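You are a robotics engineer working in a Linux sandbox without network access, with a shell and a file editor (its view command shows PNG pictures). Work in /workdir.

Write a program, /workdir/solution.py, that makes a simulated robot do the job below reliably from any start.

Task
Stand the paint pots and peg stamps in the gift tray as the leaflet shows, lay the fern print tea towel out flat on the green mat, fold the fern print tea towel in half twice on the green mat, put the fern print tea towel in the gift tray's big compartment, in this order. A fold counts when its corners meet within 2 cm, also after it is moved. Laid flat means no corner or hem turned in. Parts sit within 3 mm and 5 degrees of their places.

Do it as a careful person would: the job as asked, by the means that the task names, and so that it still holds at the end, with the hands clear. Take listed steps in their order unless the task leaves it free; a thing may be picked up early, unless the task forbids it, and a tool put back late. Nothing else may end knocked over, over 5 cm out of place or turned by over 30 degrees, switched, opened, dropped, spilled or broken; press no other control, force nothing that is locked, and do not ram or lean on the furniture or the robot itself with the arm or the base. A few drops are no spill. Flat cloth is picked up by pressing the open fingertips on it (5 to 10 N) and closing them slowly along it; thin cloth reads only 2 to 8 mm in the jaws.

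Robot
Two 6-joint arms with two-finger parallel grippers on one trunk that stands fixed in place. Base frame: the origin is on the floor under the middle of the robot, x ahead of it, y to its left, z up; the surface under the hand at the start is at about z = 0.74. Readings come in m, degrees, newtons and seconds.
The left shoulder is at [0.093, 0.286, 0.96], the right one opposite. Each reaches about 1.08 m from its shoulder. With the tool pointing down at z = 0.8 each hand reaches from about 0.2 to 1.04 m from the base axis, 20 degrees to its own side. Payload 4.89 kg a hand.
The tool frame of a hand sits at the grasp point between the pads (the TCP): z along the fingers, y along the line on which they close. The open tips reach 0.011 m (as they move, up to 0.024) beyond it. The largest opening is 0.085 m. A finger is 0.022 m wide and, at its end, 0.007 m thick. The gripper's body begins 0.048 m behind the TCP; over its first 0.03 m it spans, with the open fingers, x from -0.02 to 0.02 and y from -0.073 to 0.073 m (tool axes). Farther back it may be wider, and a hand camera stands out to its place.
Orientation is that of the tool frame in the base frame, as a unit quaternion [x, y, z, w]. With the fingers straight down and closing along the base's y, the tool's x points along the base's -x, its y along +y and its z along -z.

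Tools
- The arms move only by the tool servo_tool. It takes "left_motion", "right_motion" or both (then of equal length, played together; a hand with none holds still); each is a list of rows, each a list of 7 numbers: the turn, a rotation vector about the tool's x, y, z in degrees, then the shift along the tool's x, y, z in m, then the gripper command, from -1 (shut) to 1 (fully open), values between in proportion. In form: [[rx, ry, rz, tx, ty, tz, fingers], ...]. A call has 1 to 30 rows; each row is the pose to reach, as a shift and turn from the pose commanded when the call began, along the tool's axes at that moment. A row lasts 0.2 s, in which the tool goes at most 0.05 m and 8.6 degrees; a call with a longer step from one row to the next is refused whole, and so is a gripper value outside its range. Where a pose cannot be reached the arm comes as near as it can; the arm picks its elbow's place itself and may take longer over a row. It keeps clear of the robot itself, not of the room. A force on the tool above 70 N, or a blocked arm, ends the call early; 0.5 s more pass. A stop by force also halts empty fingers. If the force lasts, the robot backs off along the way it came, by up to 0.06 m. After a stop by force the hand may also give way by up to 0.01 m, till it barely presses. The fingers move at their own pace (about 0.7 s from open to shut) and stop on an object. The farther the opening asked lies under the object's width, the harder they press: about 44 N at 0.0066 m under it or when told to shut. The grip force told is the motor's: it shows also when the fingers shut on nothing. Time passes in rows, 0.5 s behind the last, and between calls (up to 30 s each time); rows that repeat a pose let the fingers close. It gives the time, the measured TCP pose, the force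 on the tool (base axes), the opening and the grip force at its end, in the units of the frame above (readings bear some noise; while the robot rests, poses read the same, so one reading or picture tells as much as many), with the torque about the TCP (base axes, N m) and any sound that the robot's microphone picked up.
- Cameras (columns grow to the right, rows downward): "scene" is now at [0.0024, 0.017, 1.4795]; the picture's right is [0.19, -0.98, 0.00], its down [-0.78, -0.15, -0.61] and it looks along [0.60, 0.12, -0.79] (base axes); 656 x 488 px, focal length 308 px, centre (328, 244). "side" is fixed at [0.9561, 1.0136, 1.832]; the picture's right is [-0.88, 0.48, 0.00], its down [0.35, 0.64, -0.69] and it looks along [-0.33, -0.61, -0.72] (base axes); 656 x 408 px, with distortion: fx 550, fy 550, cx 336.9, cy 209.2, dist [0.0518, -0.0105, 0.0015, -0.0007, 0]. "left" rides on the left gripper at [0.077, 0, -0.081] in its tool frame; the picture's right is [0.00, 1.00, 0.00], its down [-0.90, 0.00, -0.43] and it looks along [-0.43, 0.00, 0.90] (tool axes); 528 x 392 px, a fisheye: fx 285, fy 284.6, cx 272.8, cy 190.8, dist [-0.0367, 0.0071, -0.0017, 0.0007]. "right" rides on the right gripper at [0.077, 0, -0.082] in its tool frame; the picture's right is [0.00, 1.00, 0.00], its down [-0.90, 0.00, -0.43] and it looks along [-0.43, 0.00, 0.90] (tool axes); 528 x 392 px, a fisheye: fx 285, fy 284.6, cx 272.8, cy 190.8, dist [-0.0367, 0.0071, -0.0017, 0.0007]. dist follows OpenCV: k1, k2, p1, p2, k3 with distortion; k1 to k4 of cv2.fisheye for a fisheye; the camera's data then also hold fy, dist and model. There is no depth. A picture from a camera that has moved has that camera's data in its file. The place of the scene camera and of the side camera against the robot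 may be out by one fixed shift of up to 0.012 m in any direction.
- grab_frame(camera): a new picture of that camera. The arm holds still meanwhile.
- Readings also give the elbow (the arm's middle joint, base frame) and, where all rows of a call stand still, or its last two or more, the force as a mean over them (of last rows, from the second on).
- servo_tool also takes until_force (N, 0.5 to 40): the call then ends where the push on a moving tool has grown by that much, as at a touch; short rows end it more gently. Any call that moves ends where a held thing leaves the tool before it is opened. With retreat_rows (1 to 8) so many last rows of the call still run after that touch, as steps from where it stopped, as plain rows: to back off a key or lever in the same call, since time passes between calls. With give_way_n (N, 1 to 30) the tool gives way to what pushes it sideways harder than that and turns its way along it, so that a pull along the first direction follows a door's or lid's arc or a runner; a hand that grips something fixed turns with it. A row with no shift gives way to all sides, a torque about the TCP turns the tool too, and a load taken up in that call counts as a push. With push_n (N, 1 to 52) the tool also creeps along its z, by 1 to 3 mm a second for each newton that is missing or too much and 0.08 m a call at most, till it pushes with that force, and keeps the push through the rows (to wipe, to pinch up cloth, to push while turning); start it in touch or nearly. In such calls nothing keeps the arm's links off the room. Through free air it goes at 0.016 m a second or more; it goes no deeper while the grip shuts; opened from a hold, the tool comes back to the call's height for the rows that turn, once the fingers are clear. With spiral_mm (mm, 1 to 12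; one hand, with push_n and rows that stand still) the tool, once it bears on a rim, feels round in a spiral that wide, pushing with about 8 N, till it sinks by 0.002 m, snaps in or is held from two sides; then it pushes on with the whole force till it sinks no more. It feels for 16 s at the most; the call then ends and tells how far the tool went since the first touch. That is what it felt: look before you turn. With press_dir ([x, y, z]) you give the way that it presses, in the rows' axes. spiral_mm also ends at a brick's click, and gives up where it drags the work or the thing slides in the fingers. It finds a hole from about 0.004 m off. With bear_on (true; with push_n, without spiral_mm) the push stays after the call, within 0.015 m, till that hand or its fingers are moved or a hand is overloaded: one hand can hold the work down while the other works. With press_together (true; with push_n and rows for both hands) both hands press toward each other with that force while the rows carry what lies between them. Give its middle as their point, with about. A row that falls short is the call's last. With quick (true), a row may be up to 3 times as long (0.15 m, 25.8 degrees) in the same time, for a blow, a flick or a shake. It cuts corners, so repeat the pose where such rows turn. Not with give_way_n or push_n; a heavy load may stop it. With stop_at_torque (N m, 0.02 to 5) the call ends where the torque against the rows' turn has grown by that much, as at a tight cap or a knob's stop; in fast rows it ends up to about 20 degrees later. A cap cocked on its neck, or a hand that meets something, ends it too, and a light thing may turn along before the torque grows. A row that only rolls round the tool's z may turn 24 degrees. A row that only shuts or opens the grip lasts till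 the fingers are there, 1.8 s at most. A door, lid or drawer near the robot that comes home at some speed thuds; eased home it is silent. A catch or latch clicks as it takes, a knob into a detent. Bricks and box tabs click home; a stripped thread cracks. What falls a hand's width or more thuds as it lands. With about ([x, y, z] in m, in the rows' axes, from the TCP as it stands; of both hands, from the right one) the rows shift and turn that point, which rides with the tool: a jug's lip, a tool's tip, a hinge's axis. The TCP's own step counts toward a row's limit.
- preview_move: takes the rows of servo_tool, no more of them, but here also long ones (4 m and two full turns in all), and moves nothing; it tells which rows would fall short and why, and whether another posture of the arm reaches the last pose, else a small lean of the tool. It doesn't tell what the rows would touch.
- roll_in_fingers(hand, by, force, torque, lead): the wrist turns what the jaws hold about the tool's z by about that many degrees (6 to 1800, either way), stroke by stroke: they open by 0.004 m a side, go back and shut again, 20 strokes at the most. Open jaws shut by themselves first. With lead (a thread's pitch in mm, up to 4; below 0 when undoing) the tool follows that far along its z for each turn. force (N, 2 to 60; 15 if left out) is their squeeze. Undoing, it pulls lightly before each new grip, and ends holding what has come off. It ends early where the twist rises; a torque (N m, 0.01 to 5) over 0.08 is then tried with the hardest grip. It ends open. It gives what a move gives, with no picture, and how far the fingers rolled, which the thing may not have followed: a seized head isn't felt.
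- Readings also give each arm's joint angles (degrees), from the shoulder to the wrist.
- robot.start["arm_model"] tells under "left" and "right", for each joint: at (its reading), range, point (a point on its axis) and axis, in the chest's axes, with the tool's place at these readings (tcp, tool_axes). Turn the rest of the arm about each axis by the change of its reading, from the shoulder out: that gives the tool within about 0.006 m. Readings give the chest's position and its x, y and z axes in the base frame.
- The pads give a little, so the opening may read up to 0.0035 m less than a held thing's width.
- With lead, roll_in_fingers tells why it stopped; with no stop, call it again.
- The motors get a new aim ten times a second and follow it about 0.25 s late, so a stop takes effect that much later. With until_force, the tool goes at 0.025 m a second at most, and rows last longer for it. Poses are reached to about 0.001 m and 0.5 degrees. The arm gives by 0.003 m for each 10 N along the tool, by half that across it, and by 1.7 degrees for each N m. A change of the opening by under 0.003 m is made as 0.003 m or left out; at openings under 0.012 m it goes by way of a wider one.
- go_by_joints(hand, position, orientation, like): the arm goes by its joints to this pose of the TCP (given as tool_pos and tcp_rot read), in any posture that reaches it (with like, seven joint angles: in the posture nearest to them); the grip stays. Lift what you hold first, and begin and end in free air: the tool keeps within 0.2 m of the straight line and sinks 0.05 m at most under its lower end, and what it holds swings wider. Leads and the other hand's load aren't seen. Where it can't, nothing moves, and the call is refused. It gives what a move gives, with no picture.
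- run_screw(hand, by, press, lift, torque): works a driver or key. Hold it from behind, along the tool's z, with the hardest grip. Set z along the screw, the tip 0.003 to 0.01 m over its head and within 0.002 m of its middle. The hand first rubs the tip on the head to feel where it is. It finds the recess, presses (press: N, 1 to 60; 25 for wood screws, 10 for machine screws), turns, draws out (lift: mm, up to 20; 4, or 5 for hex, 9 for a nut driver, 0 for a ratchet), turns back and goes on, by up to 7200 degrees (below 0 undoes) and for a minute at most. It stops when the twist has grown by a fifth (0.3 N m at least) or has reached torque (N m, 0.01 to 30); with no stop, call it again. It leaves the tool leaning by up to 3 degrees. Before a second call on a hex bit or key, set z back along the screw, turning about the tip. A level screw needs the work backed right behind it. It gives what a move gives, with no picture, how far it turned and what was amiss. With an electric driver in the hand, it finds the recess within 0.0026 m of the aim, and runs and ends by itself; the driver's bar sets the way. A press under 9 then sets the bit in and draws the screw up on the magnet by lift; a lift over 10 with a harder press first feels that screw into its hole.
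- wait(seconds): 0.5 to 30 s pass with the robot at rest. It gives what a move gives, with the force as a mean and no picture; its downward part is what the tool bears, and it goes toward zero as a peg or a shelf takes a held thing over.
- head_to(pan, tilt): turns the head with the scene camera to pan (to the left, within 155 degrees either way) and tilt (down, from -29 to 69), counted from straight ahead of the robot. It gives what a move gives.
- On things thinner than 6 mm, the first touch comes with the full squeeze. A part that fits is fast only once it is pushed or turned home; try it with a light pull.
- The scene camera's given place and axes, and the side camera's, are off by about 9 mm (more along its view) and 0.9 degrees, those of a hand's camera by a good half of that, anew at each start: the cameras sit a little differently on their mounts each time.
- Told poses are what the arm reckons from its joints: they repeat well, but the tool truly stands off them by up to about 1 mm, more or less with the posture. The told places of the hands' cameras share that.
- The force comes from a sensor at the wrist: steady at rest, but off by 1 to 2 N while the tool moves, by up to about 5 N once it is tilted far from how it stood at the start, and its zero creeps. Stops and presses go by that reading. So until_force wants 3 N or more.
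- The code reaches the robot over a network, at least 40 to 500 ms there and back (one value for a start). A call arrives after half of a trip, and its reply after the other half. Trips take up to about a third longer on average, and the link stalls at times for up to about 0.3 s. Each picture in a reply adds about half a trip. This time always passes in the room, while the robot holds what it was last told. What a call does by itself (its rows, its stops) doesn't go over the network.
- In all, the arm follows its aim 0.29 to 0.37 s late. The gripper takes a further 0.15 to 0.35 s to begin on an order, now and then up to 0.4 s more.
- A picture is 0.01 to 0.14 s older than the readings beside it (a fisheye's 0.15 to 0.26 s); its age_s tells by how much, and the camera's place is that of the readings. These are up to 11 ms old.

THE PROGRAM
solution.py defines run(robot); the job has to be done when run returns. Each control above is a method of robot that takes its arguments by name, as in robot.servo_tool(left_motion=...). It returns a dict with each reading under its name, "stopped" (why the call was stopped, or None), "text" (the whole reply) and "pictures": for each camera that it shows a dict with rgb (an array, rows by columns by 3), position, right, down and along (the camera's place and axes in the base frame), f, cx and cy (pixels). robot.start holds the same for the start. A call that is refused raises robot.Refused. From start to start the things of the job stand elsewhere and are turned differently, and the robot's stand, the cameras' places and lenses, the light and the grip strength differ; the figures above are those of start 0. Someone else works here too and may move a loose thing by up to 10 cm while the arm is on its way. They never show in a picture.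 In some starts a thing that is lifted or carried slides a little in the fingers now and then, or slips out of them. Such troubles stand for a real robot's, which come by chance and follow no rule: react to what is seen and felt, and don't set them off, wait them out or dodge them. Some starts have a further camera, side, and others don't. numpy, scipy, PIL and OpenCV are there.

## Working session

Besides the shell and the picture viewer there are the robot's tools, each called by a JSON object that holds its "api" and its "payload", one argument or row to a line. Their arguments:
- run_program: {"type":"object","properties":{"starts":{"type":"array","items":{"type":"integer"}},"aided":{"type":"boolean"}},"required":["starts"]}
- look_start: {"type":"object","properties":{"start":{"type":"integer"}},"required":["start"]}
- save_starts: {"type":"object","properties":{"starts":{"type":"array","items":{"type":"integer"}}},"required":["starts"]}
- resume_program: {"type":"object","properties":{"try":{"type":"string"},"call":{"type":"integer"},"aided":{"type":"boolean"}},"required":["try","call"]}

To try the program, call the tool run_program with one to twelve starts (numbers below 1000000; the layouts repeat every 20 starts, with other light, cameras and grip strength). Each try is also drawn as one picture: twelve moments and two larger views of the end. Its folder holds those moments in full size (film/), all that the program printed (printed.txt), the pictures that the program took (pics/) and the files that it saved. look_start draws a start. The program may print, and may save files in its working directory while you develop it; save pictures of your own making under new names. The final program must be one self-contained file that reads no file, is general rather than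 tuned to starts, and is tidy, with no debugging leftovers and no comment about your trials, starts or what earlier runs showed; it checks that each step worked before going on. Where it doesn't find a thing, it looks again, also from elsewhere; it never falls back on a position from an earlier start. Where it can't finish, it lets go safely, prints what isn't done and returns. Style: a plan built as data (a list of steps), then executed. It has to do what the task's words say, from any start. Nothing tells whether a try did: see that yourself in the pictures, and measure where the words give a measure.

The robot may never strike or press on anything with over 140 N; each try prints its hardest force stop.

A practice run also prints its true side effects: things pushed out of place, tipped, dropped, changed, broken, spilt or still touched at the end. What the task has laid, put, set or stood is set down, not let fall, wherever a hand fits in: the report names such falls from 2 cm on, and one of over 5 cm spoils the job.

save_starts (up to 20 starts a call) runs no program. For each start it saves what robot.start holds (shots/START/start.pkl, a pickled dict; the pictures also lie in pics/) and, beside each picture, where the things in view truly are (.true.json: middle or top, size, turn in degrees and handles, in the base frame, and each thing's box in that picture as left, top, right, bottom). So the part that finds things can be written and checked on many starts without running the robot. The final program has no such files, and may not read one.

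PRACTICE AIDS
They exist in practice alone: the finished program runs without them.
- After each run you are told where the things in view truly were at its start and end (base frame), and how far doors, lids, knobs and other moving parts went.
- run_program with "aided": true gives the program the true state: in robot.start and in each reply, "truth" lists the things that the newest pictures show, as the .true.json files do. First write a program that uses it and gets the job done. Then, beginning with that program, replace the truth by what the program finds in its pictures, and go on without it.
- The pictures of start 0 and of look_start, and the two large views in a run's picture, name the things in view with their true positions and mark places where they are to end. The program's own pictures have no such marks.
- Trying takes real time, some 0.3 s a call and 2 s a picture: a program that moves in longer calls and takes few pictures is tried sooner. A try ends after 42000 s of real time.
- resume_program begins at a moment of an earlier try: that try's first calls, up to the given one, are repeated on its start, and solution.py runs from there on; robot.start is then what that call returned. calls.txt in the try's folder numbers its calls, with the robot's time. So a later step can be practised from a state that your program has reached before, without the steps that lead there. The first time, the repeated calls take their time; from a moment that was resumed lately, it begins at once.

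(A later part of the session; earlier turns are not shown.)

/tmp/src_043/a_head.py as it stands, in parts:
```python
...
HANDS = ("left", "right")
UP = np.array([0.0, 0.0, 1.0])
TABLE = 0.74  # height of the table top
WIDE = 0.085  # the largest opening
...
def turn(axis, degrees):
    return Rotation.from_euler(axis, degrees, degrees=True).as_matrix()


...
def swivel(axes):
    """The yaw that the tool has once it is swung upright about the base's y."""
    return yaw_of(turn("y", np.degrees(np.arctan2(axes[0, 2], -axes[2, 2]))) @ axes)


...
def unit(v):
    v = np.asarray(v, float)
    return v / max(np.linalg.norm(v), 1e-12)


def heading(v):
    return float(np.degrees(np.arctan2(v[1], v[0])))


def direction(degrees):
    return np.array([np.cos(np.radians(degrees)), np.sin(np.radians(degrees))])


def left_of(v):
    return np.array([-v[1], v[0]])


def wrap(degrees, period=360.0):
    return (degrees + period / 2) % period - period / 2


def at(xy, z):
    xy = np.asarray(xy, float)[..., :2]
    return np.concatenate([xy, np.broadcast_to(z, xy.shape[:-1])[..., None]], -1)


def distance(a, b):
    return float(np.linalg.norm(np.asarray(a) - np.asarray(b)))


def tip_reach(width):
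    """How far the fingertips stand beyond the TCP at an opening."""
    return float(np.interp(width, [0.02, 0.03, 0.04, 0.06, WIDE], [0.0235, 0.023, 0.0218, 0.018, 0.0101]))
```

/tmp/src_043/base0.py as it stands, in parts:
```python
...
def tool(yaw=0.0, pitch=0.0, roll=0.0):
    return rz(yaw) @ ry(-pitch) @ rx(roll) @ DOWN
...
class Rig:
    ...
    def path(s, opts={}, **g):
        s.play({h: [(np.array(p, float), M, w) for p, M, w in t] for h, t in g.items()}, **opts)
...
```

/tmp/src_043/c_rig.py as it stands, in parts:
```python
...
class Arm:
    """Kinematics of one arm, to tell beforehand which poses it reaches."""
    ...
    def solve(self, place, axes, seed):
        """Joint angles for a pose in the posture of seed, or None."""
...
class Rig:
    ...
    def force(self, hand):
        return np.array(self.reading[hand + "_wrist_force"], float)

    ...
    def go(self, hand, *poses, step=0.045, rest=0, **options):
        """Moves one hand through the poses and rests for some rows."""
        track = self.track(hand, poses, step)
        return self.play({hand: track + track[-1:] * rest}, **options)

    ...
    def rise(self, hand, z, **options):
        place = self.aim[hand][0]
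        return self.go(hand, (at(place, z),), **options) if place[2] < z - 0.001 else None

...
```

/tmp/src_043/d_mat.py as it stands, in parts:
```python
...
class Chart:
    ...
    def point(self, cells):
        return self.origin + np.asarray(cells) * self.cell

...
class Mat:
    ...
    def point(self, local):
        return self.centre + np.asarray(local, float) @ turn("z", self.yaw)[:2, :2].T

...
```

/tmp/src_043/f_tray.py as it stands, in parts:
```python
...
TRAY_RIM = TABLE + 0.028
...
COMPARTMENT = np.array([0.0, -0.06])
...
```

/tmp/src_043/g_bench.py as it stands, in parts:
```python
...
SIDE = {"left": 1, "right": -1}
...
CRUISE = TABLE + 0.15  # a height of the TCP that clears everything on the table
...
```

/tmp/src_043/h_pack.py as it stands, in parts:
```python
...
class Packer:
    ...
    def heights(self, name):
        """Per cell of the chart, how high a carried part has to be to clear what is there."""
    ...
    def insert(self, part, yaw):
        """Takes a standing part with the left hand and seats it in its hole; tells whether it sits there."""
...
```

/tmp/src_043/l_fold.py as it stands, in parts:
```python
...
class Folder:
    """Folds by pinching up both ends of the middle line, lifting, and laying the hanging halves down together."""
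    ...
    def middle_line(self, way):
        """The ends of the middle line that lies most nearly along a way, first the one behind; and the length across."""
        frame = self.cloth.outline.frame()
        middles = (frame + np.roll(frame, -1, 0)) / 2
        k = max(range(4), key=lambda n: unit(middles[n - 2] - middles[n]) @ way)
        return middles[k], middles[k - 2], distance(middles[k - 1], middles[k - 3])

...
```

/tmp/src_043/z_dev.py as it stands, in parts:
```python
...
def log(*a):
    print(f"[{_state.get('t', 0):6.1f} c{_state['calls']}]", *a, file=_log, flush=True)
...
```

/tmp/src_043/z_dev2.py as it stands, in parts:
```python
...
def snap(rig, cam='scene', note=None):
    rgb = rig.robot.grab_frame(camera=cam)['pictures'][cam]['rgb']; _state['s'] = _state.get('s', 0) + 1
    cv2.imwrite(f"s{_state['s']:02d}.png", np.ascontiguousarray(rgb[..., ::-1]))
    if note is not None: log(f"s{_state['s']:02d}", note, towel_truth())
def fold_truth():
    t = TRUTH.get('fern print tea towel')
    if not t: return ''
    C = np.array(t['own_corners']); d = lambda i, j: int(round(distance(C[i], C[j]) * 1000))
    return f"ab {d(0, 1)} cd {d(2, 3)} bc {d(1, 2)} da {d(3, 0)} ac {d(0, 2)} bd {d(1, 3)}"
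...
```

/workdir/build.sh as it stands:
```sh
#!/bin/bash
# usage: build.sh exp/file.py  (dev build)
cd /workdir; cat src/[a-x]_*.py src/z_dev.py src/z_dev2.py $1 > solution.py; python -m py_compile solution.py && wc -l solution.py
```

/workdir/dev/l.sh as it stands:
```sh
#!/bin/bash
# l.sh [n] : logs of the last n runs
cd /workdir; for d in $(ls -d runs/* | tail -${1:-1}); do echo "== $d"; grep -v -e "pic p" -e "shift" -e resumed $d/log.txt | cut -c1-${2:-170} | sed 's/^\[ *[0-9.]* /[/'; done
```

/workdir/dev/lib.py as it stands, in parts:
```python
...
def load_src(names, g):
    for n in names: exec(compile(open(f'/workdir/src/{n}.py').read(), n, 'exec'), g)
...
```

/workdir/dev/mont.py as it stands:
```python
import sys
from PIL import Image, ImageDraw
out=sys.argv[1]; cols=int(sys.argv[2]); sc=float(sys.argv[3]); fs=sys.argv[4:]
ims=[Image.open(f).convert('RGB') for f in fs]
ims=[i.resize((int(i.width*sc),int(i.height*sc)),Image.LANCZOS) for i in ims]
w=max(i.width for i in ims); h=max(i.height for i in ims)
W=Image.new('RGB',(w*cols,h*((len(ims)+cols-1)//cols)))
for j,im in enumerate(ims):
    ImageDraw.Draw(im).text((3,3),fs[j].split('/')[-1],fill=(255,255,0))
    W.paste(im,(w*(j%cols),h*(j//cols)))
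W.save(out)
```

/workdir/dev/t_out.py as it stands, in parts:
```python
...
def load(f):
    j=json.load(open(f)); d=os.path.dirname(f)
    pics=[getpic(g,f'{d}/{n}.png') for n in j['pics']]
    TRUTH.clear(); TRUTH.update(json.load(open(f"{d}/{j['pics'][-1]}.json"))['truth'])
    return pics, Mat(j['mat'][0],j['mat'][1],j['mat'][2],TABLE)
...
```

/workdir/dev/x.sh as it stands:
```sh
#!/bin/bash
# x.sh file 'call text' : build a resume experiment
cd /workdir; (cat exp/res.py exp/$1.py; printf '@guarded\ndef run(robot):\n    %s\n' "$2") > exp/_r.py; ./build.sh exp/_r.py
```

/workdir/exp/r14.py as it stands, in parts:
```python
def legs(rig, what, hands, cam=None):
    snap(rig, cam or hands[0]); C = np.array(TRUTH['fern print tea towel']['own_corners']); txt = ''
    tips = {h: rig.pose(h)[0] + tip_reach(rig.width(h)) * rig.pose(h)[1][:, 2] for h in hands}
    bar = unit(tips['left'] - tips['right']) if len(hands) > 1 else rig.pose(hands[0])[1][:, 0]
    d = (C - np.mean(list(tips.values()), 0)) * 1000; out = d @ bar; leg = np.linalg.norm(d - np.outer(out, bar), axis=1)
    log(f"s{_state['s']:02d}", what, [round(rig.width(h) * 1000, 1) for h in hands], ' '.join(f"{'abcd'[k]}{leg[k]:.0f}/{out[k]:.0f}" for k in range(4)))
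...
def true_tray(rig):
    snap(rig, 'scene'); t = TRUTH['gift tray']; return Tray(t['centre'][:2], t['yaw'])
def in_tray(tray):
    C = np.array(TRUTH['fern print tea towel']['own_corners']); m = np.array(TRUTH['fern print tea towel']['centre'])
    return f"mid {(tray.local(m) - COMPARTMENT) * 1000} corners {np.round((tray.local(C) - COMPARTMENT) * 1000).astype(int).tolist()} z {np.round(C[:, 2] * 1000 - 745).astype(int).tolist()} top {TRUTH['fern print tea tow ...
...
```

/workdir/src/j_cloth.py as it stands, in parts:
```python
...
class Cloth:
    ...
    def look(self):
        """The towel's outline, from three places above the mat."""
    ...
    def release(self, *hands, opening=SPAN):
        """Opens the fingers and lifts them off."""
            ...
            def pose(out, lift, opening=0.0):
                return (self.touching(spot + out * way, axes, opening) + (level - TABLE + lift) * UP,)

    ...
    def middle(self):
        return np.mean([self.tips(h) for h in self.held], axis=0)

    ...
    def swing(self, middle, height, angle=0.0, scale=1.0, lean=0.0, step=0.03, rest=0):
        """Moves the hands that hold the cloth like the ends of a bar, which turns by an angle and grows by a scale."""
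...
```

{"api": "resume_program", "payload": {
  "try": "049_start0",
  "call": 206,
  "aided": true
}}

```text
start 0: the program ran to its end; ended at 465 s after 33 calls; force stops 0; side effects: none; picture: runs/050_start0/film.png
truly, at the start (base frame, m): gift tray middle [0.612, 0.49, 0.754], turned -98.0 degrees; teal fabric paint pot middle [0.612, -0.24, 0.771], turned -87.0 degrees; yellow fabric paint pot middle [0.47, -0.307, 0.771], turned 51.0 degrees; pink fabric paint pot middle [0.711, -0.329, 0.771], turned -5.0 degrees; blue fabric paint pot middle [0.679, -0.273, 0.771], turned -115.0 degrees; green peg stamp middle [0.555, -0.323, 0.771], turned 93.0 degrees; red peg stamp middle [0.611, -0.309, 0.771], turned 152.0 degrees; black peg stamp middle [0.55, -0.244, 0.771], turned 173.0 degrees; fern print tea towel middle [0.574, -0.001, 0.761], its own corners [[0.685, 0.059, 0.75], [0.612, -0.033, 0.741], [0.479, -0.048, 0.741], [0.48, 0.116, 0.744]], 24% lying open; green mat top [0.575, 0.07, 0.74], turned -90.0 degrees; gift tray's big compartment top [0.552, 0.498, 0.745], turned -98.0 degrees; small parts board middle [0.584, -0.282, 0.744], turned -87.0 degrees; gift set leaflet middle [0.902, 0.068, 0.873], turned -89.0 degrees
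truly, at the end (base frame, m): gift tray middle [0.612, 0.49, 0.754], turned -98.0 degrees; teal fabric paint pot middle [0.612, -0.24, 0.771], turned -87.0 degrees; yellow fabric paint pot middle [0.47, -0.307, 0.771], turned 51.0 degrees; pink fabric paint pot middle [0.711, -0.329, 0.771], turned -5.0 degrees; blue fabric paint pot middle [0.679, -0.273, 0.771], turned -115.0 degrees; green peg stamp middle [0.555, -0.323, 0.771], turned 93.0 degrees; red peg stamp middle [0.611, -0.309, 0.771], turned 152.0 degrees; black peg stamp middle [0.55, -0.244, 0.771], turned 173.0 degrees; fern print tea towel middle [0.551, 0.487, 0.751], its own corners [[0.58, 0.369, 0.753], [0.61, 0.386, 0.749], [0.618, 0.378, 0.746], [0.584, 0.368, 0.756]], 27% lying open; green mat top [0.575, 0.07, 0.74], turned -90.0 degrees; gift tray's big compartment top [0.552, 0.498, 0.745], turned -98.0 degrees; small parts board middle [0.584, -0.282, 0.744], turned -87.0 degrees
ab 35 cd 37 bc 12 da 5 ac 40 bd 32
t 464.2 real 584
```

```bash
cd /workdir; dev/l.sh; R=$(ls -d runs/* | tail -1); ls $R/*.png | tr '\n' ' '; python dev/mont.py dev/m.png 3 0.9 $R/s02.png $R/s03.png $R/s04.png $R/s05.png $R/s06.png $(ls $R/p*.png | tail -1)
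```

```text
== runs/050_start0
[c7] o01 area 0.26 [1.0, 1.4, 1.7, 2.1] [154. 224.] T [[422, -70, 741], [412, -62, 744], [411, -61, 742], [413, -63, 741]] open 0.26 top 0.755 sides [13, 2, 3, 11]
[c7] ab 13 cd 3 bc 2 da 11 ac 14 bd 3
[c14] pinch left [582.9   3.4] yaw -91 tilt 5 w 0.004 took 18 a [-71, -159, 14]
[c15] s02 shut [4.0] a159/-71 b171/-64 c172/-63 d170/-65
[c18] s03 hung [4.0] a202/-39 b164/-69 c175/-69 d197/-43
[c21] s04 outside [4.0] a182/-33 b171/-65 c181/-69 d182/-36
[c26] s05 low [4.0] a153/-40 b157/-70 c163/-78 d160/-45
[c28] s06 end [4.0] a189/-46 b169/-73 c176/-82 d189/-50
[c28] mid [12.5  0.2] corners [[124, 45], [103, 72], [110, 82], [125, 49]] z [8, 5, 1, 11] top 0.798
[c33] ab 35 cd 37 bc 12 da 5 ac 40 bd 32 mid [11.5  0. ] corners [[124, 45], [103, 72], [110, 82], [125, 49]] z [8, 4, 1, 11] top 0.783
runs/050_start0/film.png runs/050_start0/o01.png runs/050_start0/p001_left.png runs/050_start0/p002_left.png runs/050_start0/p003_left.png runs/050_start0/p004_left.png runs/050_start0/p005_left.png runs/050_start0/p006_left.png runs/050_start0/s01.png runs/050_start0/s02.png runs/050_start0/s03.png runs/050_start0/s04.png runs/050_start0/s05.png runs/050_start0/s06.png 
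```

View /workdir/dev/m.png

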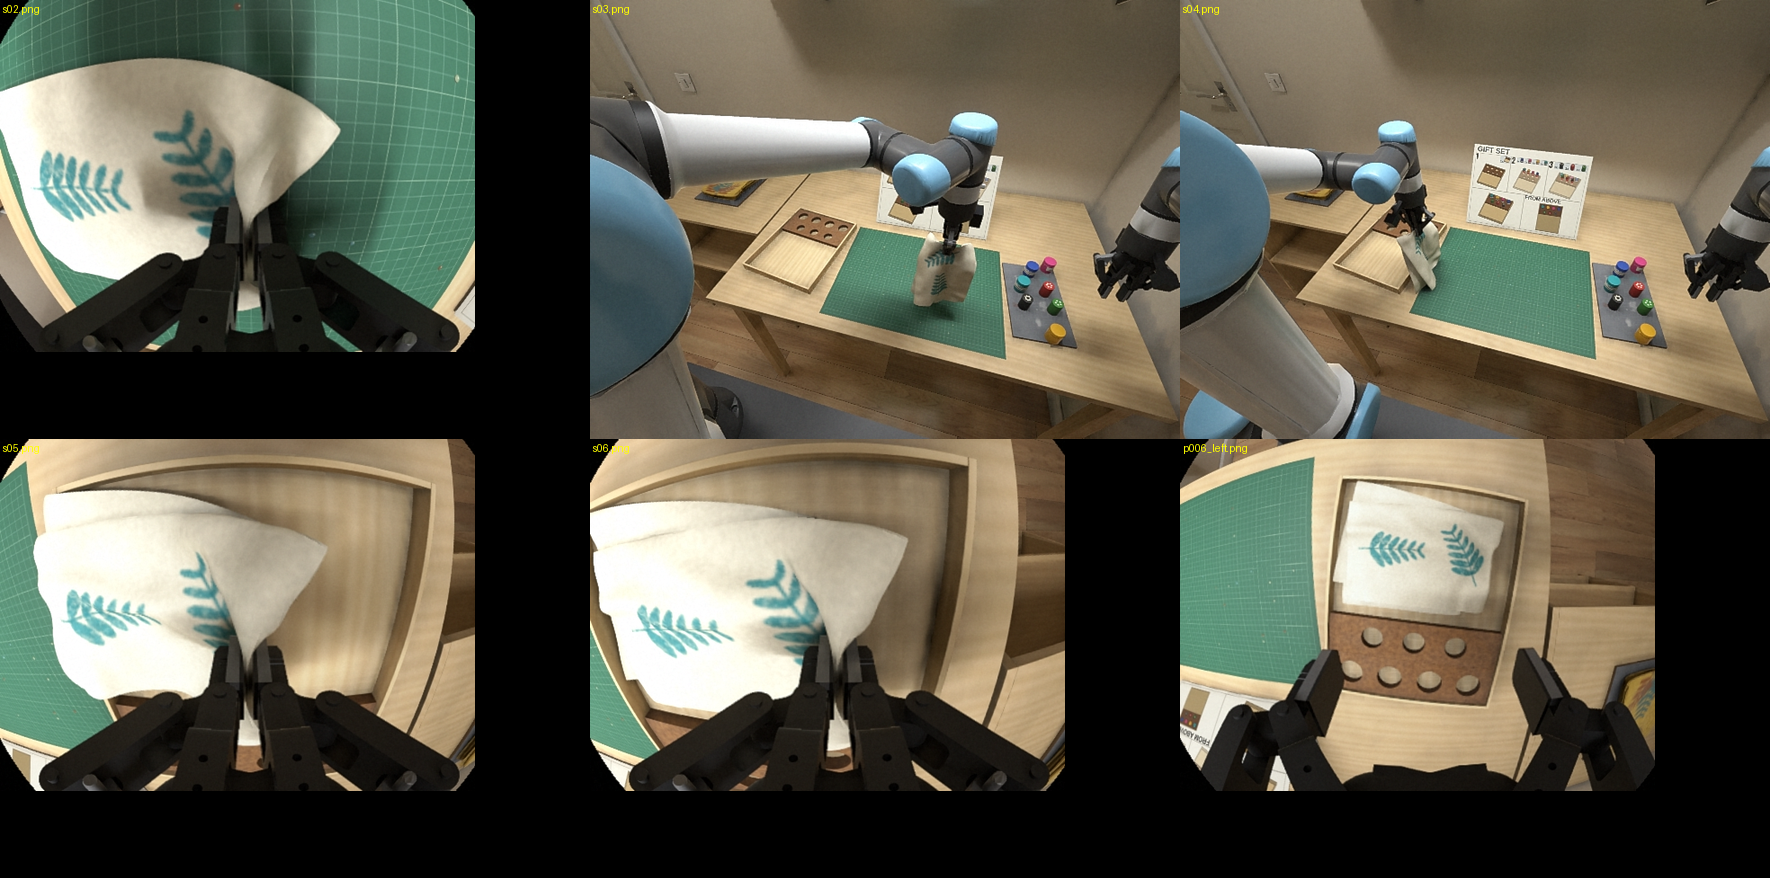

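```bash
cd /workdir; cat >> exp/r14.py <<'EOF'
def side_view(bench, spot, hand='left'):
    axes = tool(-90 * SIDE[hand], 55)
    bench.rig.go(hand, (at(np.array(spot) + [0, 0.13 * SIDE[hand]], TABLE + 0.12), axes, WIDE), (at(np.array(spot) + [0, 0.11 * SIDE[hand]], TABLE + 0.035),), rest=1); snap(bench.rig, hand)
    bench.rig.rise(hand, CRUISE)
def jaw_pose(axes, outward, spot, opening, lift=0.0005):
    """TCP with the lower finger's inner tip edge over a spot and its outer edge just on the table."""
    y = axes[:, 1] * np.sign(axes[:2, 1] @ outward)
    return at(spot, TABLE + lift - 0.007 * y[2]) - y * opening / 2 - tip_reach(opening) * axes[:, 2]
def scoop(bench, cloth, tilt=40, bite=0.014, opening=0.034, view=True, side=0.0):
    rig, mat = bench.rig, bench.mat; o = cloth.look(); log(fold_truth())
    hems, spine, _ = Folder(cloth).middle_line(direction(mat.yaw))
    outward, length = unit(spine - hems), distance(spine, hems); spine = spine + side * left_of(outward)
    near = np.abs((o.points - spine) @ outward) < 0.008; log('spine heights', o.heights[near][::8] * 1000)
    if view: side_view(bench, spine + 0.0 * outward)
    axes = turn('z', heading(outward)) @ turn('y', tilt) @ tool(-90)
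    start = jaw_pose(axes, outward, spine + 0.012 * outward, opening)
    rig.go('left', (start + 0.06 * UP, axes, opening), (start + 0.012 * UP,), rest=1); snap(rig, 'left')
    rig.go('left', (start - 0.004 * UP,), step=0.004, until_force=4); z = rig.pose('left')[0][2] - start[2]; log('touch', z * 1000)
    dz = (rig.aim['left'][0][2] - start[2] + 0.0012) * UP
    rig.go('left', (start + dz,), (jaw_pose(axes, outward, spine - bite * outward, opening) + dz,), step=0.006, rest=1); legs(rig, f"in {rig.force('left')}", ['left'])
    poses = []
    for w in np.linspace(opening, 0.0, 5)[1:]: poses += [(None, None, w), (jaw_pose(axes, outward, spine - bite * outward, max(w, 0.006)) + dz,)]
    rig.go('left', *poses, rest=2); cloth.held.add('left'); cloth.pitch = 0.0; legs(rig, 'shut', ['left'])
    return outward, length, length - bite
def stow2(bench, cloth, lean=0.0, **k):
    rig, mat = bench.rig, bench.mat; tray = true_tray(rig)
    outward, length, depth = scoop(bench, cloth, **k); yaw = swivel(rig.aim['left'][1])
    cloth.swing(cloth.middle()[:2] - 0.15 * depth * outward, 0.5 * depth, step=0.02)
    cloth.swing(cloth.middle()[:2] - 0.4 * depth * outward, depth + 0.07, step=0.02, rest=2); legs(rig, 'hung', ['left'], 'scene')
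    angle = min((wrap(tray.yaw + k - heading(outward)) for k in (0, 180)), key=lambda a: abs(yaw + a))
    way = direction(heading(outward) + angle); rim = tray.point(COMPARTMENT) - 0.128 * way
    cloth.swing(rim - 0.035 * way, depth + 0.07, angle)
    cloth.swing(rim - 0.035 * way, depth + 0.008, rest=3); legs(rig, 'outside', ['left'], 'scene')
    radius = depth - 0.025; rim_height = TRAY_RIM - TABLE
    for a in (15, 35, 55, 75):
        cloth.swing(rim + radius * np.sin(np.radians(a)) * way * (0.9 if a > 20 else 1), rim_height + radius * np.cos(np.radians(a)) * (0.9 if a > 40 else 1), step=0.015)
    legs(rig, 'low', ['left'])
    cloth.swing(tray.point(COMPARTMENT) + (depth - length / 2) * way, 0.02, step=0.012); legs(rig, 'end', ['left']); log(in_tray(tray))
    cloth.release('left', opening=0.026)
    bench.look('left', tray.point(COMPARTMENT)); log(fold_truth(), in_tray(tray)); print(fold_truth())
EOF
dev/x.sh r14 'name, bench, rig, cloth = resumed(robot); stow2(bench, cloth)'
```

```text
2110 solution.py
```

{"api": "resume_program", "payload": {
  "try": "049_start0",
  "call": 206,
  "aided": true
}}

```text
start 0: the program ran to its end; ended at 465 s after 34 calls; force stops 0; side effects: none; picture: runs/051_start0/film.png
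truly, at the start (base frame, m): gift tray middle [0.612, 0.49, 0.754], turned -98.0 degrees; teal fabric paint pot middle [0.612, -0.24, 0.771], turned -87.0 degrees; yellow fabric paint pot middle [0.47, -0.307, 0.771], turned 51.0 degrees; pink fabric paint pot middle [0.711, -0.329, 0.771], turned -5.0 degrees; blue fabric paint pot middle [0.679, -0.273, 0.771], turned -115.0 degrees; green peg stamp middle [0.555, -0.323, 0.771], turned 93.0 degrees; red peg stamp middle [0.611, -0.309, 0.771], turned 152.0 degrees; black peg stamp middle [0.55, -0.244, 0.771], turned 173.0 degrees; fern print tea towel middle [0.574, -0.001, 0.761], its own corners [[0.685, 0.059, 0.75], [0.612, -0.033, 0.741], [0.479, -0.048, 0.741], [0.48, 0.116, 0.744]], 24% lying open; green mat top [0.575, 0.07, 0.74], turned -90.0 degrees; gift tray's big compartment top [0.552, 0.498, 0.745], turned -98.0 degrees; small parts board middle [0.584, -0.282, 0.744], turned -87.0 degrees; gift set leaflet middle [0.902, 0.068, 0.873], turned -89.0 degrees
truly, at the end (base frame, m): gift tray middle [0.612, 0.49, 0.754], turned -98.0 degrees; teal fabric paint pot middle [0.612, -0.24, 0.771], turned -87.0 degrees; yellow fabric paint pot middle [0.47, -0.307, 0.771], turned 51.0 degrees; pink fabric paint pot middle [0.711, -0.329, 0.771], turned -5.0 degrees; blue fabric paint pot middle [0.679, -0.273, 0.771], turned -115.0 degrees; green peg stamp middle [0.555, -0.323, 0.771], turned 93.0 degrees; red peg stamp middle [0.611, -0.309, 0.771], turned 152.0 degrees; black peg stamp middle [0.55, -0.244, 0.771], turned 173.0 degrees; fern print tea towel middle [0.554, 0.5, 0.748], its own corners [[0.613, 0.393, 0.746], [0.601, 0.386, 0.75], [0.601, 0.384, 0.748], [0.606, 0.385, 0.747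]], 26% lying open; green mat top [0.575, 0.07, 0.74], turned -90.0 degrees; gift tray's big compartment top [0.552, 0.498, 0.745], turned -98.0 degrees; small parts board middle [0.584, -0.282, 0.744], turned -87.0 degrees
ab 14 cd 5 bc 3 da 11 ac 15 bd 6
t 464.2 real 188
```

```bash
cd /workdir; dev/l.sh 1 220; R=$(ls -d runs/* | tail -1); python dev/mont.py dev/m.png 3 0.9 $R/s02.png $R/s04.png $R/s05.png $R/s06.png $R/s09.png $(ls $R/p*.png | tail -1)
```

```text
== runs/051_start0
[c7] o01 area 0.26 [1.0, 1.4, 1.7, 2.1] [155. 224.] T [[422, -70, 741], [412, -62, 744], [411, -61, 742], [413, -63, 741]] open 0.26 top 0.755 sides [13, 2, 3, 11]
[c7] ab 13 cd 3 bc 2 da 11 ac 14 bd 3
[c7] spine heights [ 8.4 12.3 13.5 12.3 10.7 12.1 11.7 12.8 10.8  6.8]
[c13]    stop: stopped in row 5 (left hand): touch  ([0.6426, 0.0031, 0.7716], [-0.5, 1.3, 2.1], 0.0344)
[c13] touch -1.5782234915162618
[c15] s04 in [0.4 1.2 0.3] [34.8] a179/-77 b190/-69 c190/-68 d188/-70
[c17] s05 shut [4.4] a189/-78 b200/-71 c201/-70 d199/-71
[c20] s06 hung [4.0] a204/-57 b204/-53 c212/-48 d211/-55
[c23] s07 outside [4.0] a205/-57 b204/-54 c212/-48 d211/-56
[c28] s08 low [4.0] a160/-76 b161/-65 c162/-65 d163/-70
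[c30] s09 end [4.0] a193/-74 b201/-63 c203/-63 d201/-68
[c30] mid [-0.7  0.3] corners [[96, 74], [105, 64], [106, 64], [105, 69]] z [1, 5, 3, 1] top 0.775
[c34] ab 14 cd 5 bc 3 da 11 ac 15 bd 6 mid [-1.8  1.2] corners [[96, 74], [105, 64], [106, 64], [105, 69]] z [1, 5, 3, 2] top 0.761
```

View /workdir/dev/m.png

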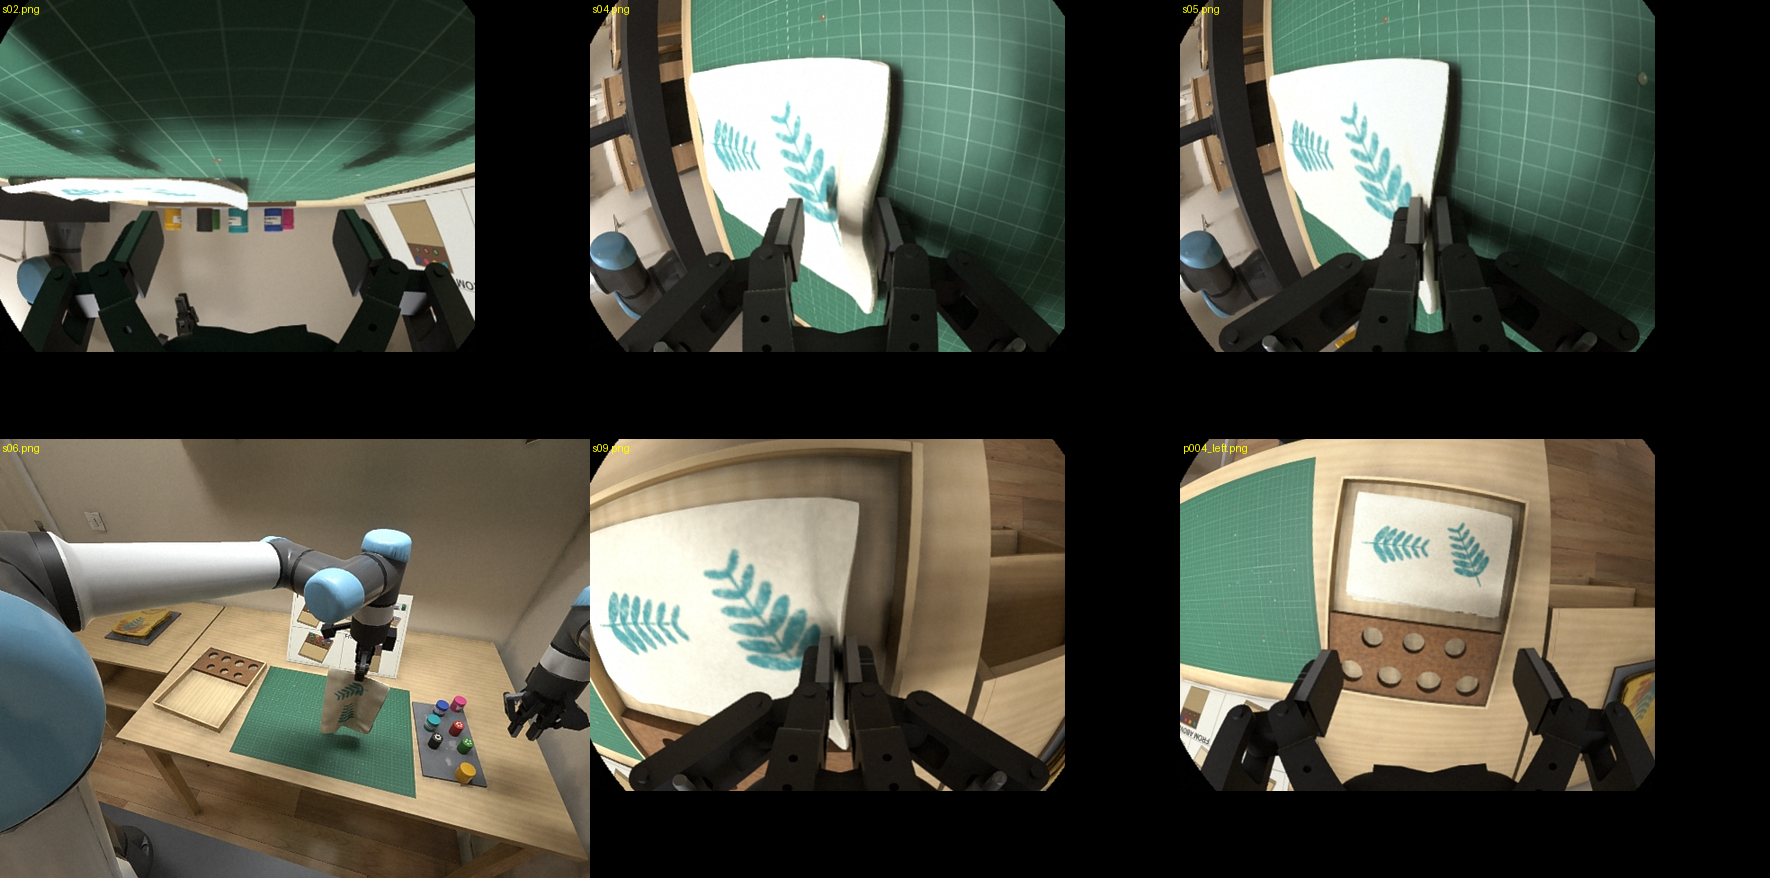

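```bash
cd /workdir; cat dev/lib.py | head -30; cat > dev/t_reach.py <<'EOF'
import sys, pickle; sys.path.insert(0,'/workdir/dev')
from lib import *
load_src(['a_head','b_camera','c_rig'], globals())
st=pickle.load(open('/workdir/shots/1/start.pkl','rb'))
arms={h:Arm(st['arm_model'][h], st['chest position']) for h in HANDS}
def room(h,tips,axes):
    a=arms[h]; return a.room(a.solve(np.array(tips)-0.0235*axes[:,2],axes,a.zero))
print('scoop: rows y, cols heading of spine; tilt 40 / 30 ; far mat')
for x in (0.815,0.765):
  for y in (0,0.05,0.1,0.15):
    print(x,y,[[round(room('left',[x,y,0.75+dz],turn('z',hd)@turn('y',t)@tool(-90))) for hd in (0,15,30,45,60)] for t,dz in ((40,0.05),(30,0.05))])
print('lay end: right hand, rows y, cols lean')
for x in (0.815,0.765):
  for y in (-0.05,0,0.05,0.1):
    print(x,y,[round(room('right',[x,y,0.755],turn('y',-l)@tool(90,8))) for l in (-45,-30,-15,0,15,30)], 'left', [round(room('left',[x,y+0.1,0.755],turn('y',-l)@tool(-90,8))) for l in (-45,-30,-15,0,15,30)])
EOF
python dev/t_reach.py; python - <<'EOF'
import pickle,numpy as np
for s in range(0,20,3):
    st=pickle.load(open(f'/workdir/shots/{s}/start.pkl','rb')); m=st['arm_model']['left']; print(s, st['chest position'], np.round(m['point'],3).tolist()[:3])
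EOF
```

```text
import sys, json, glob, pickle, time
sys.path.insert(0,'/workdir/dev')
from PIL import Image
def load_src(names, g):
    for n in names: exec(compile(open(f'/workdir/src/{n}.py').read(), n, 'exec'), g)
import numpy as np
def raw(f):
    c=json.load(open(f.replace('.png','.json'))); c['rgb']=np.array(Image.open(f).convert('RGB')); return c
def getpic(g,f,mount=None,bal=None):
    d=raw(f); p=g['Picture'](d,mount if mount is not None else (np.array(d['mount']) if 'mount' in d else None),bal if bal is not None else (np.array(d['balance']) if 'balance' in d else None))
    if 'tcp' in d: p.hide_gripper(np.array(d['tcp']),np.array(d['tcp_axes']),d['width'])
    return p
scoop: rows y, cols heading of spine; tilt 40 / 30 ; far mat
0.815 0 [[-90, -90, -90, -90, 22], [-90, -90, -90, 3, 26]]
0.815 0.05 [[-90, -90, -90, -6, 28], [-90, -90, -90, 15, 32]]
0.815 0.1 [[-90, -90, -90, 7, 32], [-90, -90, 0, 22, 37]]
0.815 0.15 [[-90, -90, -90, 13, 34], [-90, -90, 11, 27, 40]]
0.765 0 [[-90, -90, -90, 22, 38], [-90, -90, 13, 30, 43]]
0.765 0.05 [[-90, -90, 3, 28, 39], [-90, 6, 23, 36, 47]]
0.765 0.1 [[-90, -90, 13, 33, 40], [5, 17, 29, 41, 48]]
0.765 0.15 [[-90, -7, 19, 36, 42], [16, 25, 34, 44, 49]]
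lay end: right hand, rows y, cols lean
0.815 -0.05 [-90, -90, 21, 46, 59, 59] left [-90, -90, 21, 46, 59, 59]
0.815 0 [-90, -90, 9, 39, 56, 57] left [-90, -90, 29, 51, 61, 61]
0.815 0.05 [-90, -90, -90, 30, 49, 54] left [-90, -90, 34, 55, 63, 63]
0.815 0.1 [-90, -90, -90, 19, 40, 50] left [-90, 2, 38, 58, 65, 64]
0.765 -0.05 [-90, 8, 39, 58, 64, 63] left [-90, 8, 39, 58, 64, 63]
0.765 0 [-90, -90, 32, 52, 61, 61] left [-90, 19, 45, 62, 66, 65]
0.765 0.05 [-90, -90, 22, 45, 58, 58] left [-90, 26, 49, 64, 68, 63]
0.765 0.1 [-90, -90, 7, 36, 52, 55] left [-90, 30, 53, 66, 68, 60]
0 [0.0, -0.0, 0.96] [[0.06, 0.42, 0.0], [0.093, 0.286, 0.0], [0.093, 0.286, 0.0]]
3 [-0.0, -0.0, 0.9601] [[0.06, 0.42, 0.0], [0.063, 0.282, 0.0], [0.063, 0.282, 0.0]]
6 [-0.0001, 0.0002, 0.9599] [[0.06, 0.42, 0.0], [0.058, 0.282, 0.0], [0.058, 0.282, 0.0]]
9 [-0.0001, 0.0001, 0.96] [[0.06, 0.42, 0.0], [0.052, 0.282, 0.0], [0.052, 0.282, 0.0]]
12 [0.0002, 0.0001, 0.96] [[0.06, 0.42, 0.0], [0.054, 0.282, 0.0], [0.054, 0.282, 0.0]]
15 [-0.0002, -0.0001, 0.9599] [[0.06, 0.42, 0.0], [0.103, 0.289, 0.0], [0.103, 0.289, 0.0]]
18 [-0.0001, 0.0001, 0.9598] [[0.06, 0.42, 0.0], [0.051, 0.282, 0.0], [0.051, 0.282, 0.0]]
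```

```bash
cd /workdir; mkdir -p /tmp/src_051 && cp src/*.py /tmp/src_051/; cat src/k_spread.py; cat dev/ts.sh; dev/ts.sh runs/032_start{0,1,4,6,16,18} | cut -c1-700
```

```text
# ---------------------------------------------------------------- spreading the towel

SPREAD_STEPS = 30


class Spreader:
    """Goes hand over hand from corner to corner: lays the towel by a diagonal, by a short hem, and at last by a long hem."""

    def __init__(self, cloth):
        self.cloth, self.mat = cloth, cloth.bench.mat
        self.chance = np.random.default_rng(0)
        self.shunned = []
        self.hems_laid = []

    def is_flat(self, outline):
        """Whether the towel lies on the mat at its full size, with no hem or corner turned in."""
        slack = 0.0015 * np.clip(len(self.hems_laid) - 2, 0, 5)
        return (outline.area > (0.975 - slack) * LONG * SHORT and outline.gaps().max() < 0.016 + slack
                and (outline.sides() > np.array([SHORT, SHORT, LONG, LONG]) - 0.008 - slack).all()
                and (np.abs(self.mat.local(outline.frame())) < self.mat.half).all())

    def grip_at(self, outline, corner, toward):
        """A pinch at a corner, if it can be along the edge that runs most nearly toward a point."""
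        way = max((1, -1), key=lambda w: corner.edges[w] @ (toward - corner.tip))
        for grip in (Grip.at_corner(corner, way), Grip.at_corner(corner, -way)):
            finger = grip.spot + np.array([[0.0, -0.004], [0.012, -0.002], [0.012, 0.01]]) @ [grip.along, grip.inward]
            if corner.flaw < 4 and outline.chart.lookup(outline.mask, finger).all():
                return grip
        return Grip(corner.tip + 0.034 * corner.inward, left_of(corner.inward), corner.inward, centred=True)

    def doubt(self, corner):
        """The cost of relying on a corner; chance keeps a choice that leads nowhere from being made again and again."""
        shunned = sum(distance(corner.tip, spot) < 0.06 for spot in self.shunned)
        return min(corner.flaw, 4) + 3 * shunned + self.chance.uniform(0, 0.4)

    def hems(self, outline):
        """Yields (cost, pinches by hand, True) for the long hems of a towel that is nearly open."""
        frame = outline.frame()
        for first, last in zip(frame, np.roll(frame, -1, 0)):
            along, ends = unit(last - first), [outline.corner_near(first), outline.corner_near(last)]
            if distance(first, last) > LONG - 0.08 and all(distance(c.tip, end) < 0.04 for c, end in zip(ends, (first, last))):
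                grips = [Grip(end + way * (SPAN + BRINK) * along + INSET * left_of(along), way * along, left_of(along))
                         for way, end in ((1, first), (-1, last))]
                grips = [grip if corner.flaw > 1.5 else self.grip_at(outline, corner, grip.spot) for grip, corner in zip(grips, ends)]
                again = [np.sign(along[1])] == self.hems_laid[-1:]
                yield sum(map(self.doubt, ends)) - 12 + 4 * again, dict(zip(HANDS, grips[::1 if along[1] < 0 else -1])), True

    def openings(self, outline):
        """Yields (cost, pinches by hand, whether they are a hem's ends) with both hands free."""
        if outline.area > 0.78 * LONG * SHORT:
            yield from self.hems(outline)
        for corner in outline.corners:
            grip = self.grip_at(outline, corner, outline.centre)
            for hand in HANDS:
                across = SIDE[hand] * self.mat.local(grip.spot)[1] < 0
                yield 4 + self.doubt(corner) - 8 * distance(corner.tip, outline.centre) + across, {hand: grip}, False

    def sequels(self, outline, holder):
        """Yields the like for the free hand, while the other one holds on."""
        anchor = self.cloth.tips(holder)
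        for corner in outline.corners:
            grip, length = self.grip_at(outline, corner, anchor[:2]), distance(at(corner.tip, TABLE), anchor)
            if distance(grip.spot, anchor[:2]) > 0.17 and SIDE[holder] * (anchor[1] - grip.spot[1]) > 0.05:
                by_hem = length < LONG - 0.01 and corner.flaw < 3.5 and outline.edge_toward(corner, anchor[:2]) != 0
                merit = 10 - 4 * length if by_hem else 14 * min(length, LONG + 0.03)
                yield self.doubt(corner) - merit, {OTHER[holder]: grip}, by_hem

    def advance(self):
        """Looks, and takes the next step; tells whether the towel lies flat."""
        cloth = self.cloth
        holder, outline = next(iter(cloth.held), None), cloth.look()
        if holder is None and self.is_flat(outline):
            return True
        options = sorted(self.sequels(outline, holder) if holder else self.openings(outline), key=lambda option: option[0])
        for _, grips, by_hem in options:
            spots = {h: grips[h].spot if h in grips else cloth.tips(h)[:2] for h in HANDS}
            for grip in grips.values():
                grip.yaw = wrap(heading(spots["left"] - spots["right"]) - 90) if holder or by_hem else 0.0
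            if all(cloth.stance(hand, grip) is not None for hand, grip in grips.items()):
                self.shunned += [grip.start for grip in grips.values()]
                self.take(grips, by_hem, spots["left"] - spots["right"])
                return False
        cloth.put_down()
        raise Trouble("no corner of the towel is within reach")

    def take(self, grips, by_hem, bar):
        """Makes the pinches, and lays the towel as suits them; the new grip is kept, unless the towel should be flat."""
        cloth, (keeper, grip) = self.cloth, list(grips.items())[-1]
        if len(grips) + len(cloth.held) == 1:
            cloth.bench.park(OTHER[keeper])
        cloth.pinch(grips)
        self.shunned = []
        if len(cloth.held) == 1:
            return cloth.trail(keeper, grip.inward + grip.along * (not grip.centred))
        cloth.hoist()
        away, spread = 1 if left_of(bar) @ grip.inward > 0 else -1, cloth.spread()
        if by_hem and SHORT + 0.01 < spread < LONG - 0.015:
            cloth.lay_out(away, SHORT - 2 * INSET, [away * (SHORT / 2 - INSET) - 0.012, 0.0])
            self.hems_laid.append(away)
            return cloth.smooth_out(SPAN)
        if by_hem and spread < SHORT + 0.01:
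            ahead = 0.13 if away > 0 else -0.22
            cloth.lay_out(away, 0.28, [ahead, -0.08 * SIDE[keeper]], floor=0.12)
            self.hand_over(keeper)
            return cloth.swing(self.mat.point([0.9 * ahead, 0.2 * SIDE[keeper]]), 0.1)
        if spread < 0.28:
            cloth.release(OTHER[keeper])
            return cloth.trail(keeper, [0, -SIDE[keeper]])
        cloth.lay_out(1, *((0.25, [0.08, 0.0]) if spread > LONG else (0.28, [0.12, 0.0])))
        return self.hand_over(keeper)

    def hand_over(self, keeper):
        self.shunned = [self.cloth.tips(OTHER[keeper])[:2]]
        self.cloth.release(OTHER[keeper])

    def spread(self):
        """Lays the towel out flat on the mat."""
        cloth = self.cloth
        self.shunned, self.hems_laid = [], []
        for _ in range(SPREAD_STEPS):
            try:
                if self.advance():
                    return
            except Trouble as trouble:
                print(f"{trouble}; looking again")
                cloth.free_empty_hands()
                if len(cloth.held) != 1 or cloth.middle()[2] > TABLE + 0.15 or not 0 < len(self.shunned) < 4:
                    cloth.put_down()
        raise Trouble("the towel doesn't lie flat")


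#!/bin/bash
# very short towel log: one line per outline
for d in "$@"; do echo "== $d"; python - $d <<'PY'
import re,sys
line=''
for l in open(sys.argv[1]+'/log.txt'):
    c=re.match(r'\[ *[\d.]+ (c\d+)\] *(.*)',l)
    if not c: continue
    n,t=c.groups()
    m=re.match(r'(o\d\d) area ([\d.]+)',t)
    if m:
        print(line); s=re.search(r'sides \[(.*)\]',t); line=f'{n} {m[1]} {m[2]}'+(' ('+s[1].replace(',','')+')' if s and float(m[2])>.85 else '')
    elif t.startswith('take'): line+=' HEM' if 'hem' in t else ''
    elif t.startswith('pinch'):
        m=re.match(r'pinch (\w).* w ([\d.]+) took \d+ ?(\w?) ?(\[.*\])?',t); line+=f" {m[1].upper()}{float(m[2])*1000:.1f}{m[3]}{(m[4] or '').replace(', ',',')}"
    elif t.startswith('stretch'): line+=' s'+t.split()[3][2:]
    elif t.startswith('lay_out') : line+=' lay'+t.split('(')[1].split(',')[0]
    elif t.startswith('CHECK'): line+=' !'+t[6:30]
    elif t.startswith('trail ('): line+=' trail'
    elif t.startswith('put_down'): line+=' put'
    elif t.startswith('flat? True'): line+=' FLAT'
    elif t.startswith('FOLD'): line+=' '+t[:100]
print(line)
PY
done
== runs/032_start0

c20 o01 0.23 L2.5d[-4,23,-12] trail
c35 o02 0.35 R2.5b[12,-16,2] s419 lay1
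c60 o03 0.42 HEM L2.5c[12,13,2] s190 lay-1
c85 o04 0.73 HEM R2.9d[-7,-12,1] s383 lay1
c112 o05 0.98 (434 271 433 291) HEM L2.5b[13,15,1] R2.5a[15,-12,1] s347 lay-1
c141 o06 0.98 (432 285 434 285) FLAT R2.5c[-18,198,0] L2.5a[22,-197,2] s276
c169 o07 0.50 FOLD ab 8 cd 6 bc 287 da 296 ac 293 bd 290 [215.9 218.5 297.8 297.8] [3.  0.4 4.6 5.9] [0.1 0.2] [ 0 L4.7b[23,-114,1] R5.1b[-192,114,1] s173 lay-1
c198 o08 0.27 put FOLD ab 45 cd 9 bc 14 da 29 ac 34 bd 17 [146.3 171.2 204.6 228.5] [14.7  0.3 16.2  9.1] [0.1 0.2] [  L4.4a[-91,132,9]
== runs/032_start1

c20 o01 0.24 L3.6d[2,38,-6] trail
c35 o02 0.35 R2.4b[-17,-9,1] s422 lay1
c60 o03 0.59 HEM L2.8c[9,12,2] s221 lay-1
c85 o04 0.66 HEM R2.8d[-10,-12,2] s381 lay1
c112 o05 0.99 (435 267 430 297) HEM L2.4b[9,10,1] R2.4a[12,-7,2] !the towel isn't in the f put
c138 o06 0.13 L3.6d[-10,9,5] trail
c153 o07 0.24 R3.6b[-3,0,-20] s308 lay1
c178 o08 0.49 L2.8a[12,10,2] s364 lay1
c203 o09 0.81 R2.4c[12,-12,1] s467 lay1
c228 o10 0.52 HEM L2.8b[14,12,1] s216 lay-1
== runs/032_start4

c20 o01 0.24 L3.5d[-3,16,1] trail
c35 o02 0.38 HEM R4.5c[5,12,3] s207 lay-1
c60 o03 0.35 HEM L2.5a[72,85,82] s313 lay-1
c87 o04 0.50 L2.5a[-9,11,2] trail
c102 o05 0.34 HEM !the towel isn't in the f R0.0b[15,-34,-11]
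c118 o06 0.34 R2.5c[19,-9,1] s460 lay1
c143 o07 0.56 HEM L2.7b[14,12,0] s219 lay-1
c168 o08 0.75 HEM R2.5a[-9,-13,2] s383 lay1
c195 o09 0.97 (428 269 411 266) HEM L2.5c[10,13,1] R2.7d[-22,0,-16] s346 lay-1
c224 o10 0.96 (425 224 402 265) HEM L2.5b[26,8,1] R2.7a[-9,-13,1] s350 lay1
== runs/032_start6

c20 o01 0.24 L3.5d[-1,16,2] trail
c35 o02 0.37 HEM R2.8b[-10,-13,2] s423 lay1
c60 o03 0.53 HEM L2.4c[10,12,2] s245 lay-1
c85 o04 0.71 HEM R2.8d[-7,-12,5] s382 lay1
c112 o05 0.99 (434 276 430 292) HEM L2.8b[10,13,1] R2.4a[13,-11,1] s346 lay-1
c141 o06 0.91 (433 231 433 229) HEM L2.8c[18,12,2] R1.8d[20,-15,2] s363 lay1
c170 o07 0.91 (435 238 430 226) HEM L2.4b[11,13,1] R2.4a[9,-10,2] s346 lay-1
c199 o08 0.91 (430 233 431 225) HEM !the towel isn't in the f L1.0c[19,4,2] R3.2d[27,-11,2]
c217 o09 0.85 L2.8b[12,12,2] s469 lay1
c242 o10 0.53 R2.4a[13,-13,2] s346 lay1
== runs/032_start16

c20 o01 0.24 L3.6d[-4,24,2] trail
c35 o02 0.40 HEM R3.6a[63,58,0] s265 lay1
c60 o03 0.41 HEM L2.5b[-41,-66,2] s251 lay-1
== runs/032_start18

c20 o01 0.25 L2.4d[-10,13,1] trail
c35 o02 0.39 HEM R2.0b[-20,-32,2] s426 lay1
c60 o03 0.54 HEM L3.1d[40,33,2] s382 lay1
c87 o04 0.54 R2.4c[9,-12,2] trail
c103 o05 0.36 HEM L3.7d[25,-5,2] s314 lay1
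c130 o06 0.71 L2.7d[11,12,1] trail
c145 o07 0.34 HEM R7.5c[26,-14,-32] s440 lay1
c171 o08 0.21 L6.1d[-2,10,4] s388 lay1
c196 o09 0.26 R2.7b[8,-13,1] s437 lay1
c221 o10 0.37 !the towel isn't in the f L0.0a[8,46,-2]
```

```bash
cd /workdir; python dev/mont.py dev/m.png 4 0.8 runs/032_start0/o0[45].png runs/032_start1/o05.png runs/032_start4/o09.png runs/032_start6/o0[5678].png; dev/ts.sh runs/032_start{7,8,10,13} | cut -c1-130
```

```text
== runs/032_start7

c20 o01 0.26 R8.4d[-42,57,-31] trail
c36 o02 0.31 HEM L2.8c[-6,-5,2] s251 lay1
c61 o03 0.60 R2.8a[12,-11,2] s447 lay1
c86 o04 0.57 HEM L2.8d[10,13,1] s219 lay-1
c111 o05 0.73 HEM R2.8c[-8,-13,2] s382 lay1
c138 o06 0.99 (424 280 420 285) FLAT L2.8d[-11,191,0] R2.8b[7,-187,-10] s265
c167 o07 0.51 FOLD ab 19 cd 9 bc 284 da 291 ac 296 bd 278 [218.  218.6 297.1 300.2] [7.9 3.7 2.4 6.7] [-0.2 -0.2]  L4.3b[-184,-102
c196 o08 0.27 FOLD ab 28 cd 33 bc 23 da 6 ac 35 bd 25 [152.3 162.  206.  232.6] [13.3  5.8  9.4  3.1] [-0.2 -0.2]  L6.8b[58,-131,-
== runs/032_start8

c20 o01 0.31 L2.7d[-6,12,2] trail
c35 o02 0.49 R2.7b[-9,-12,1] s498 lay1
c60 o03 0.57 HEM L2.7c[12,12,2] s247 lay-1
c85 o04 0.78 HEM R4.8d[-6,-15,4] s386 lay1
c112 o05 0.97 (435 274 409 290) HEM L2.7b[11,13,1] R1.7a[9,-11,2] s363 lay-1
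c141 o06 1.00 (422 286 430 289) FLAT R4.1c[-10,197,4] L2.7a[14,-197,-1] s272 !a hand didn't get there  put FOLD ab 11 cd 41 bc 278
== runs/032_start10

c20 o01 0.24 L3.6d[0,36,-5] trail
c35 o02 0.35 HEM R2.9a[-27,28,2] s343 lay-1
c62 o03 0.72 L2.9d[-9,12,2] trail
c77 o04 0.42 R2.9b[-11,-12,1] s493 lay1
c102 o05 0.57 HEM L2.9c[10,12,2] s245 lay-1
c127 o06 0.76 HEM R2.3d[-7,-10,2] s393 lay1
c154 o07 0.97 (433 275 427 292) HEM L2.3b[12,12,2] R2.1a[11,-9,2] s353 lay-1
c183 o08 0.96 (427 288 433 265) HEM L2.3c[-14,10,1] R2.3d[-6,-8,2] s362 lay1
c212 o09 0.99 (433 291 431 282) FLAT L2.3c[-23,196,0] R2.9b[6,199,1] s272
c241 o10 0.51 FOLD ab 10 cd 11 bc 297 da 292 ac 299 bd 290 [215.5 219.3 300.7 302.6] [4.5 6.8 1.9 3.7] [ 0.2 -0.2] L6.0b[-186,-116
c270 o11 0.28 put FOLD ab 21 cd 36 bc 40 da 30 ac 61 bd 15 [152.2 182.9 200.8 229.9] [10.3 16.   0.7  8.6] [ 0.2 -0.2] L3.9b[-61,-
== runs/032_start13

c20 o01 0.24 L2.7d[2,39,-5] trail
c35 o02 0.38 R2.7b[-14,-14,2] s418 lay1
c60 o03 0.57 HEM L2.4c[9,12,1] s243 lay-1
c85 o04 0.82 HEM R2.7d[-10,-13,2] s384 lay1
c112 o05 0.99 (435 272 430 293) HEM L2.7b[10,13,2] R2.1a[10,-11,2] s354 lay-1
c141 o06 0.98 (432 287 434 276) HEM L2.7c[-10,12,1] R2.7d[-7,-14,3] s347 lay1
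c170 o07 1.01 (434 290 432 288) FLAT R3.3d[-13,-198,0] L2.4a[15,-199,-4] s272
c199 o08 0.51 FOLD ab 11 cd 6 bc 294 da 296 ac 298 bd 292 [217.7 219.6 299.8 300. ] [2.5 0.9 4.9 5.7] [0.1 0.2] [  L3.6b[16,-115,0
c228 o09 0.27 put FOLD ab 53 cd 7 bc 26 da 32 ac 37 bd 24 [144.5 171.  206.3 231.4] [12.   1.  12.9  9.8] [0.1 0.2] [  L12.3a[-93,
```

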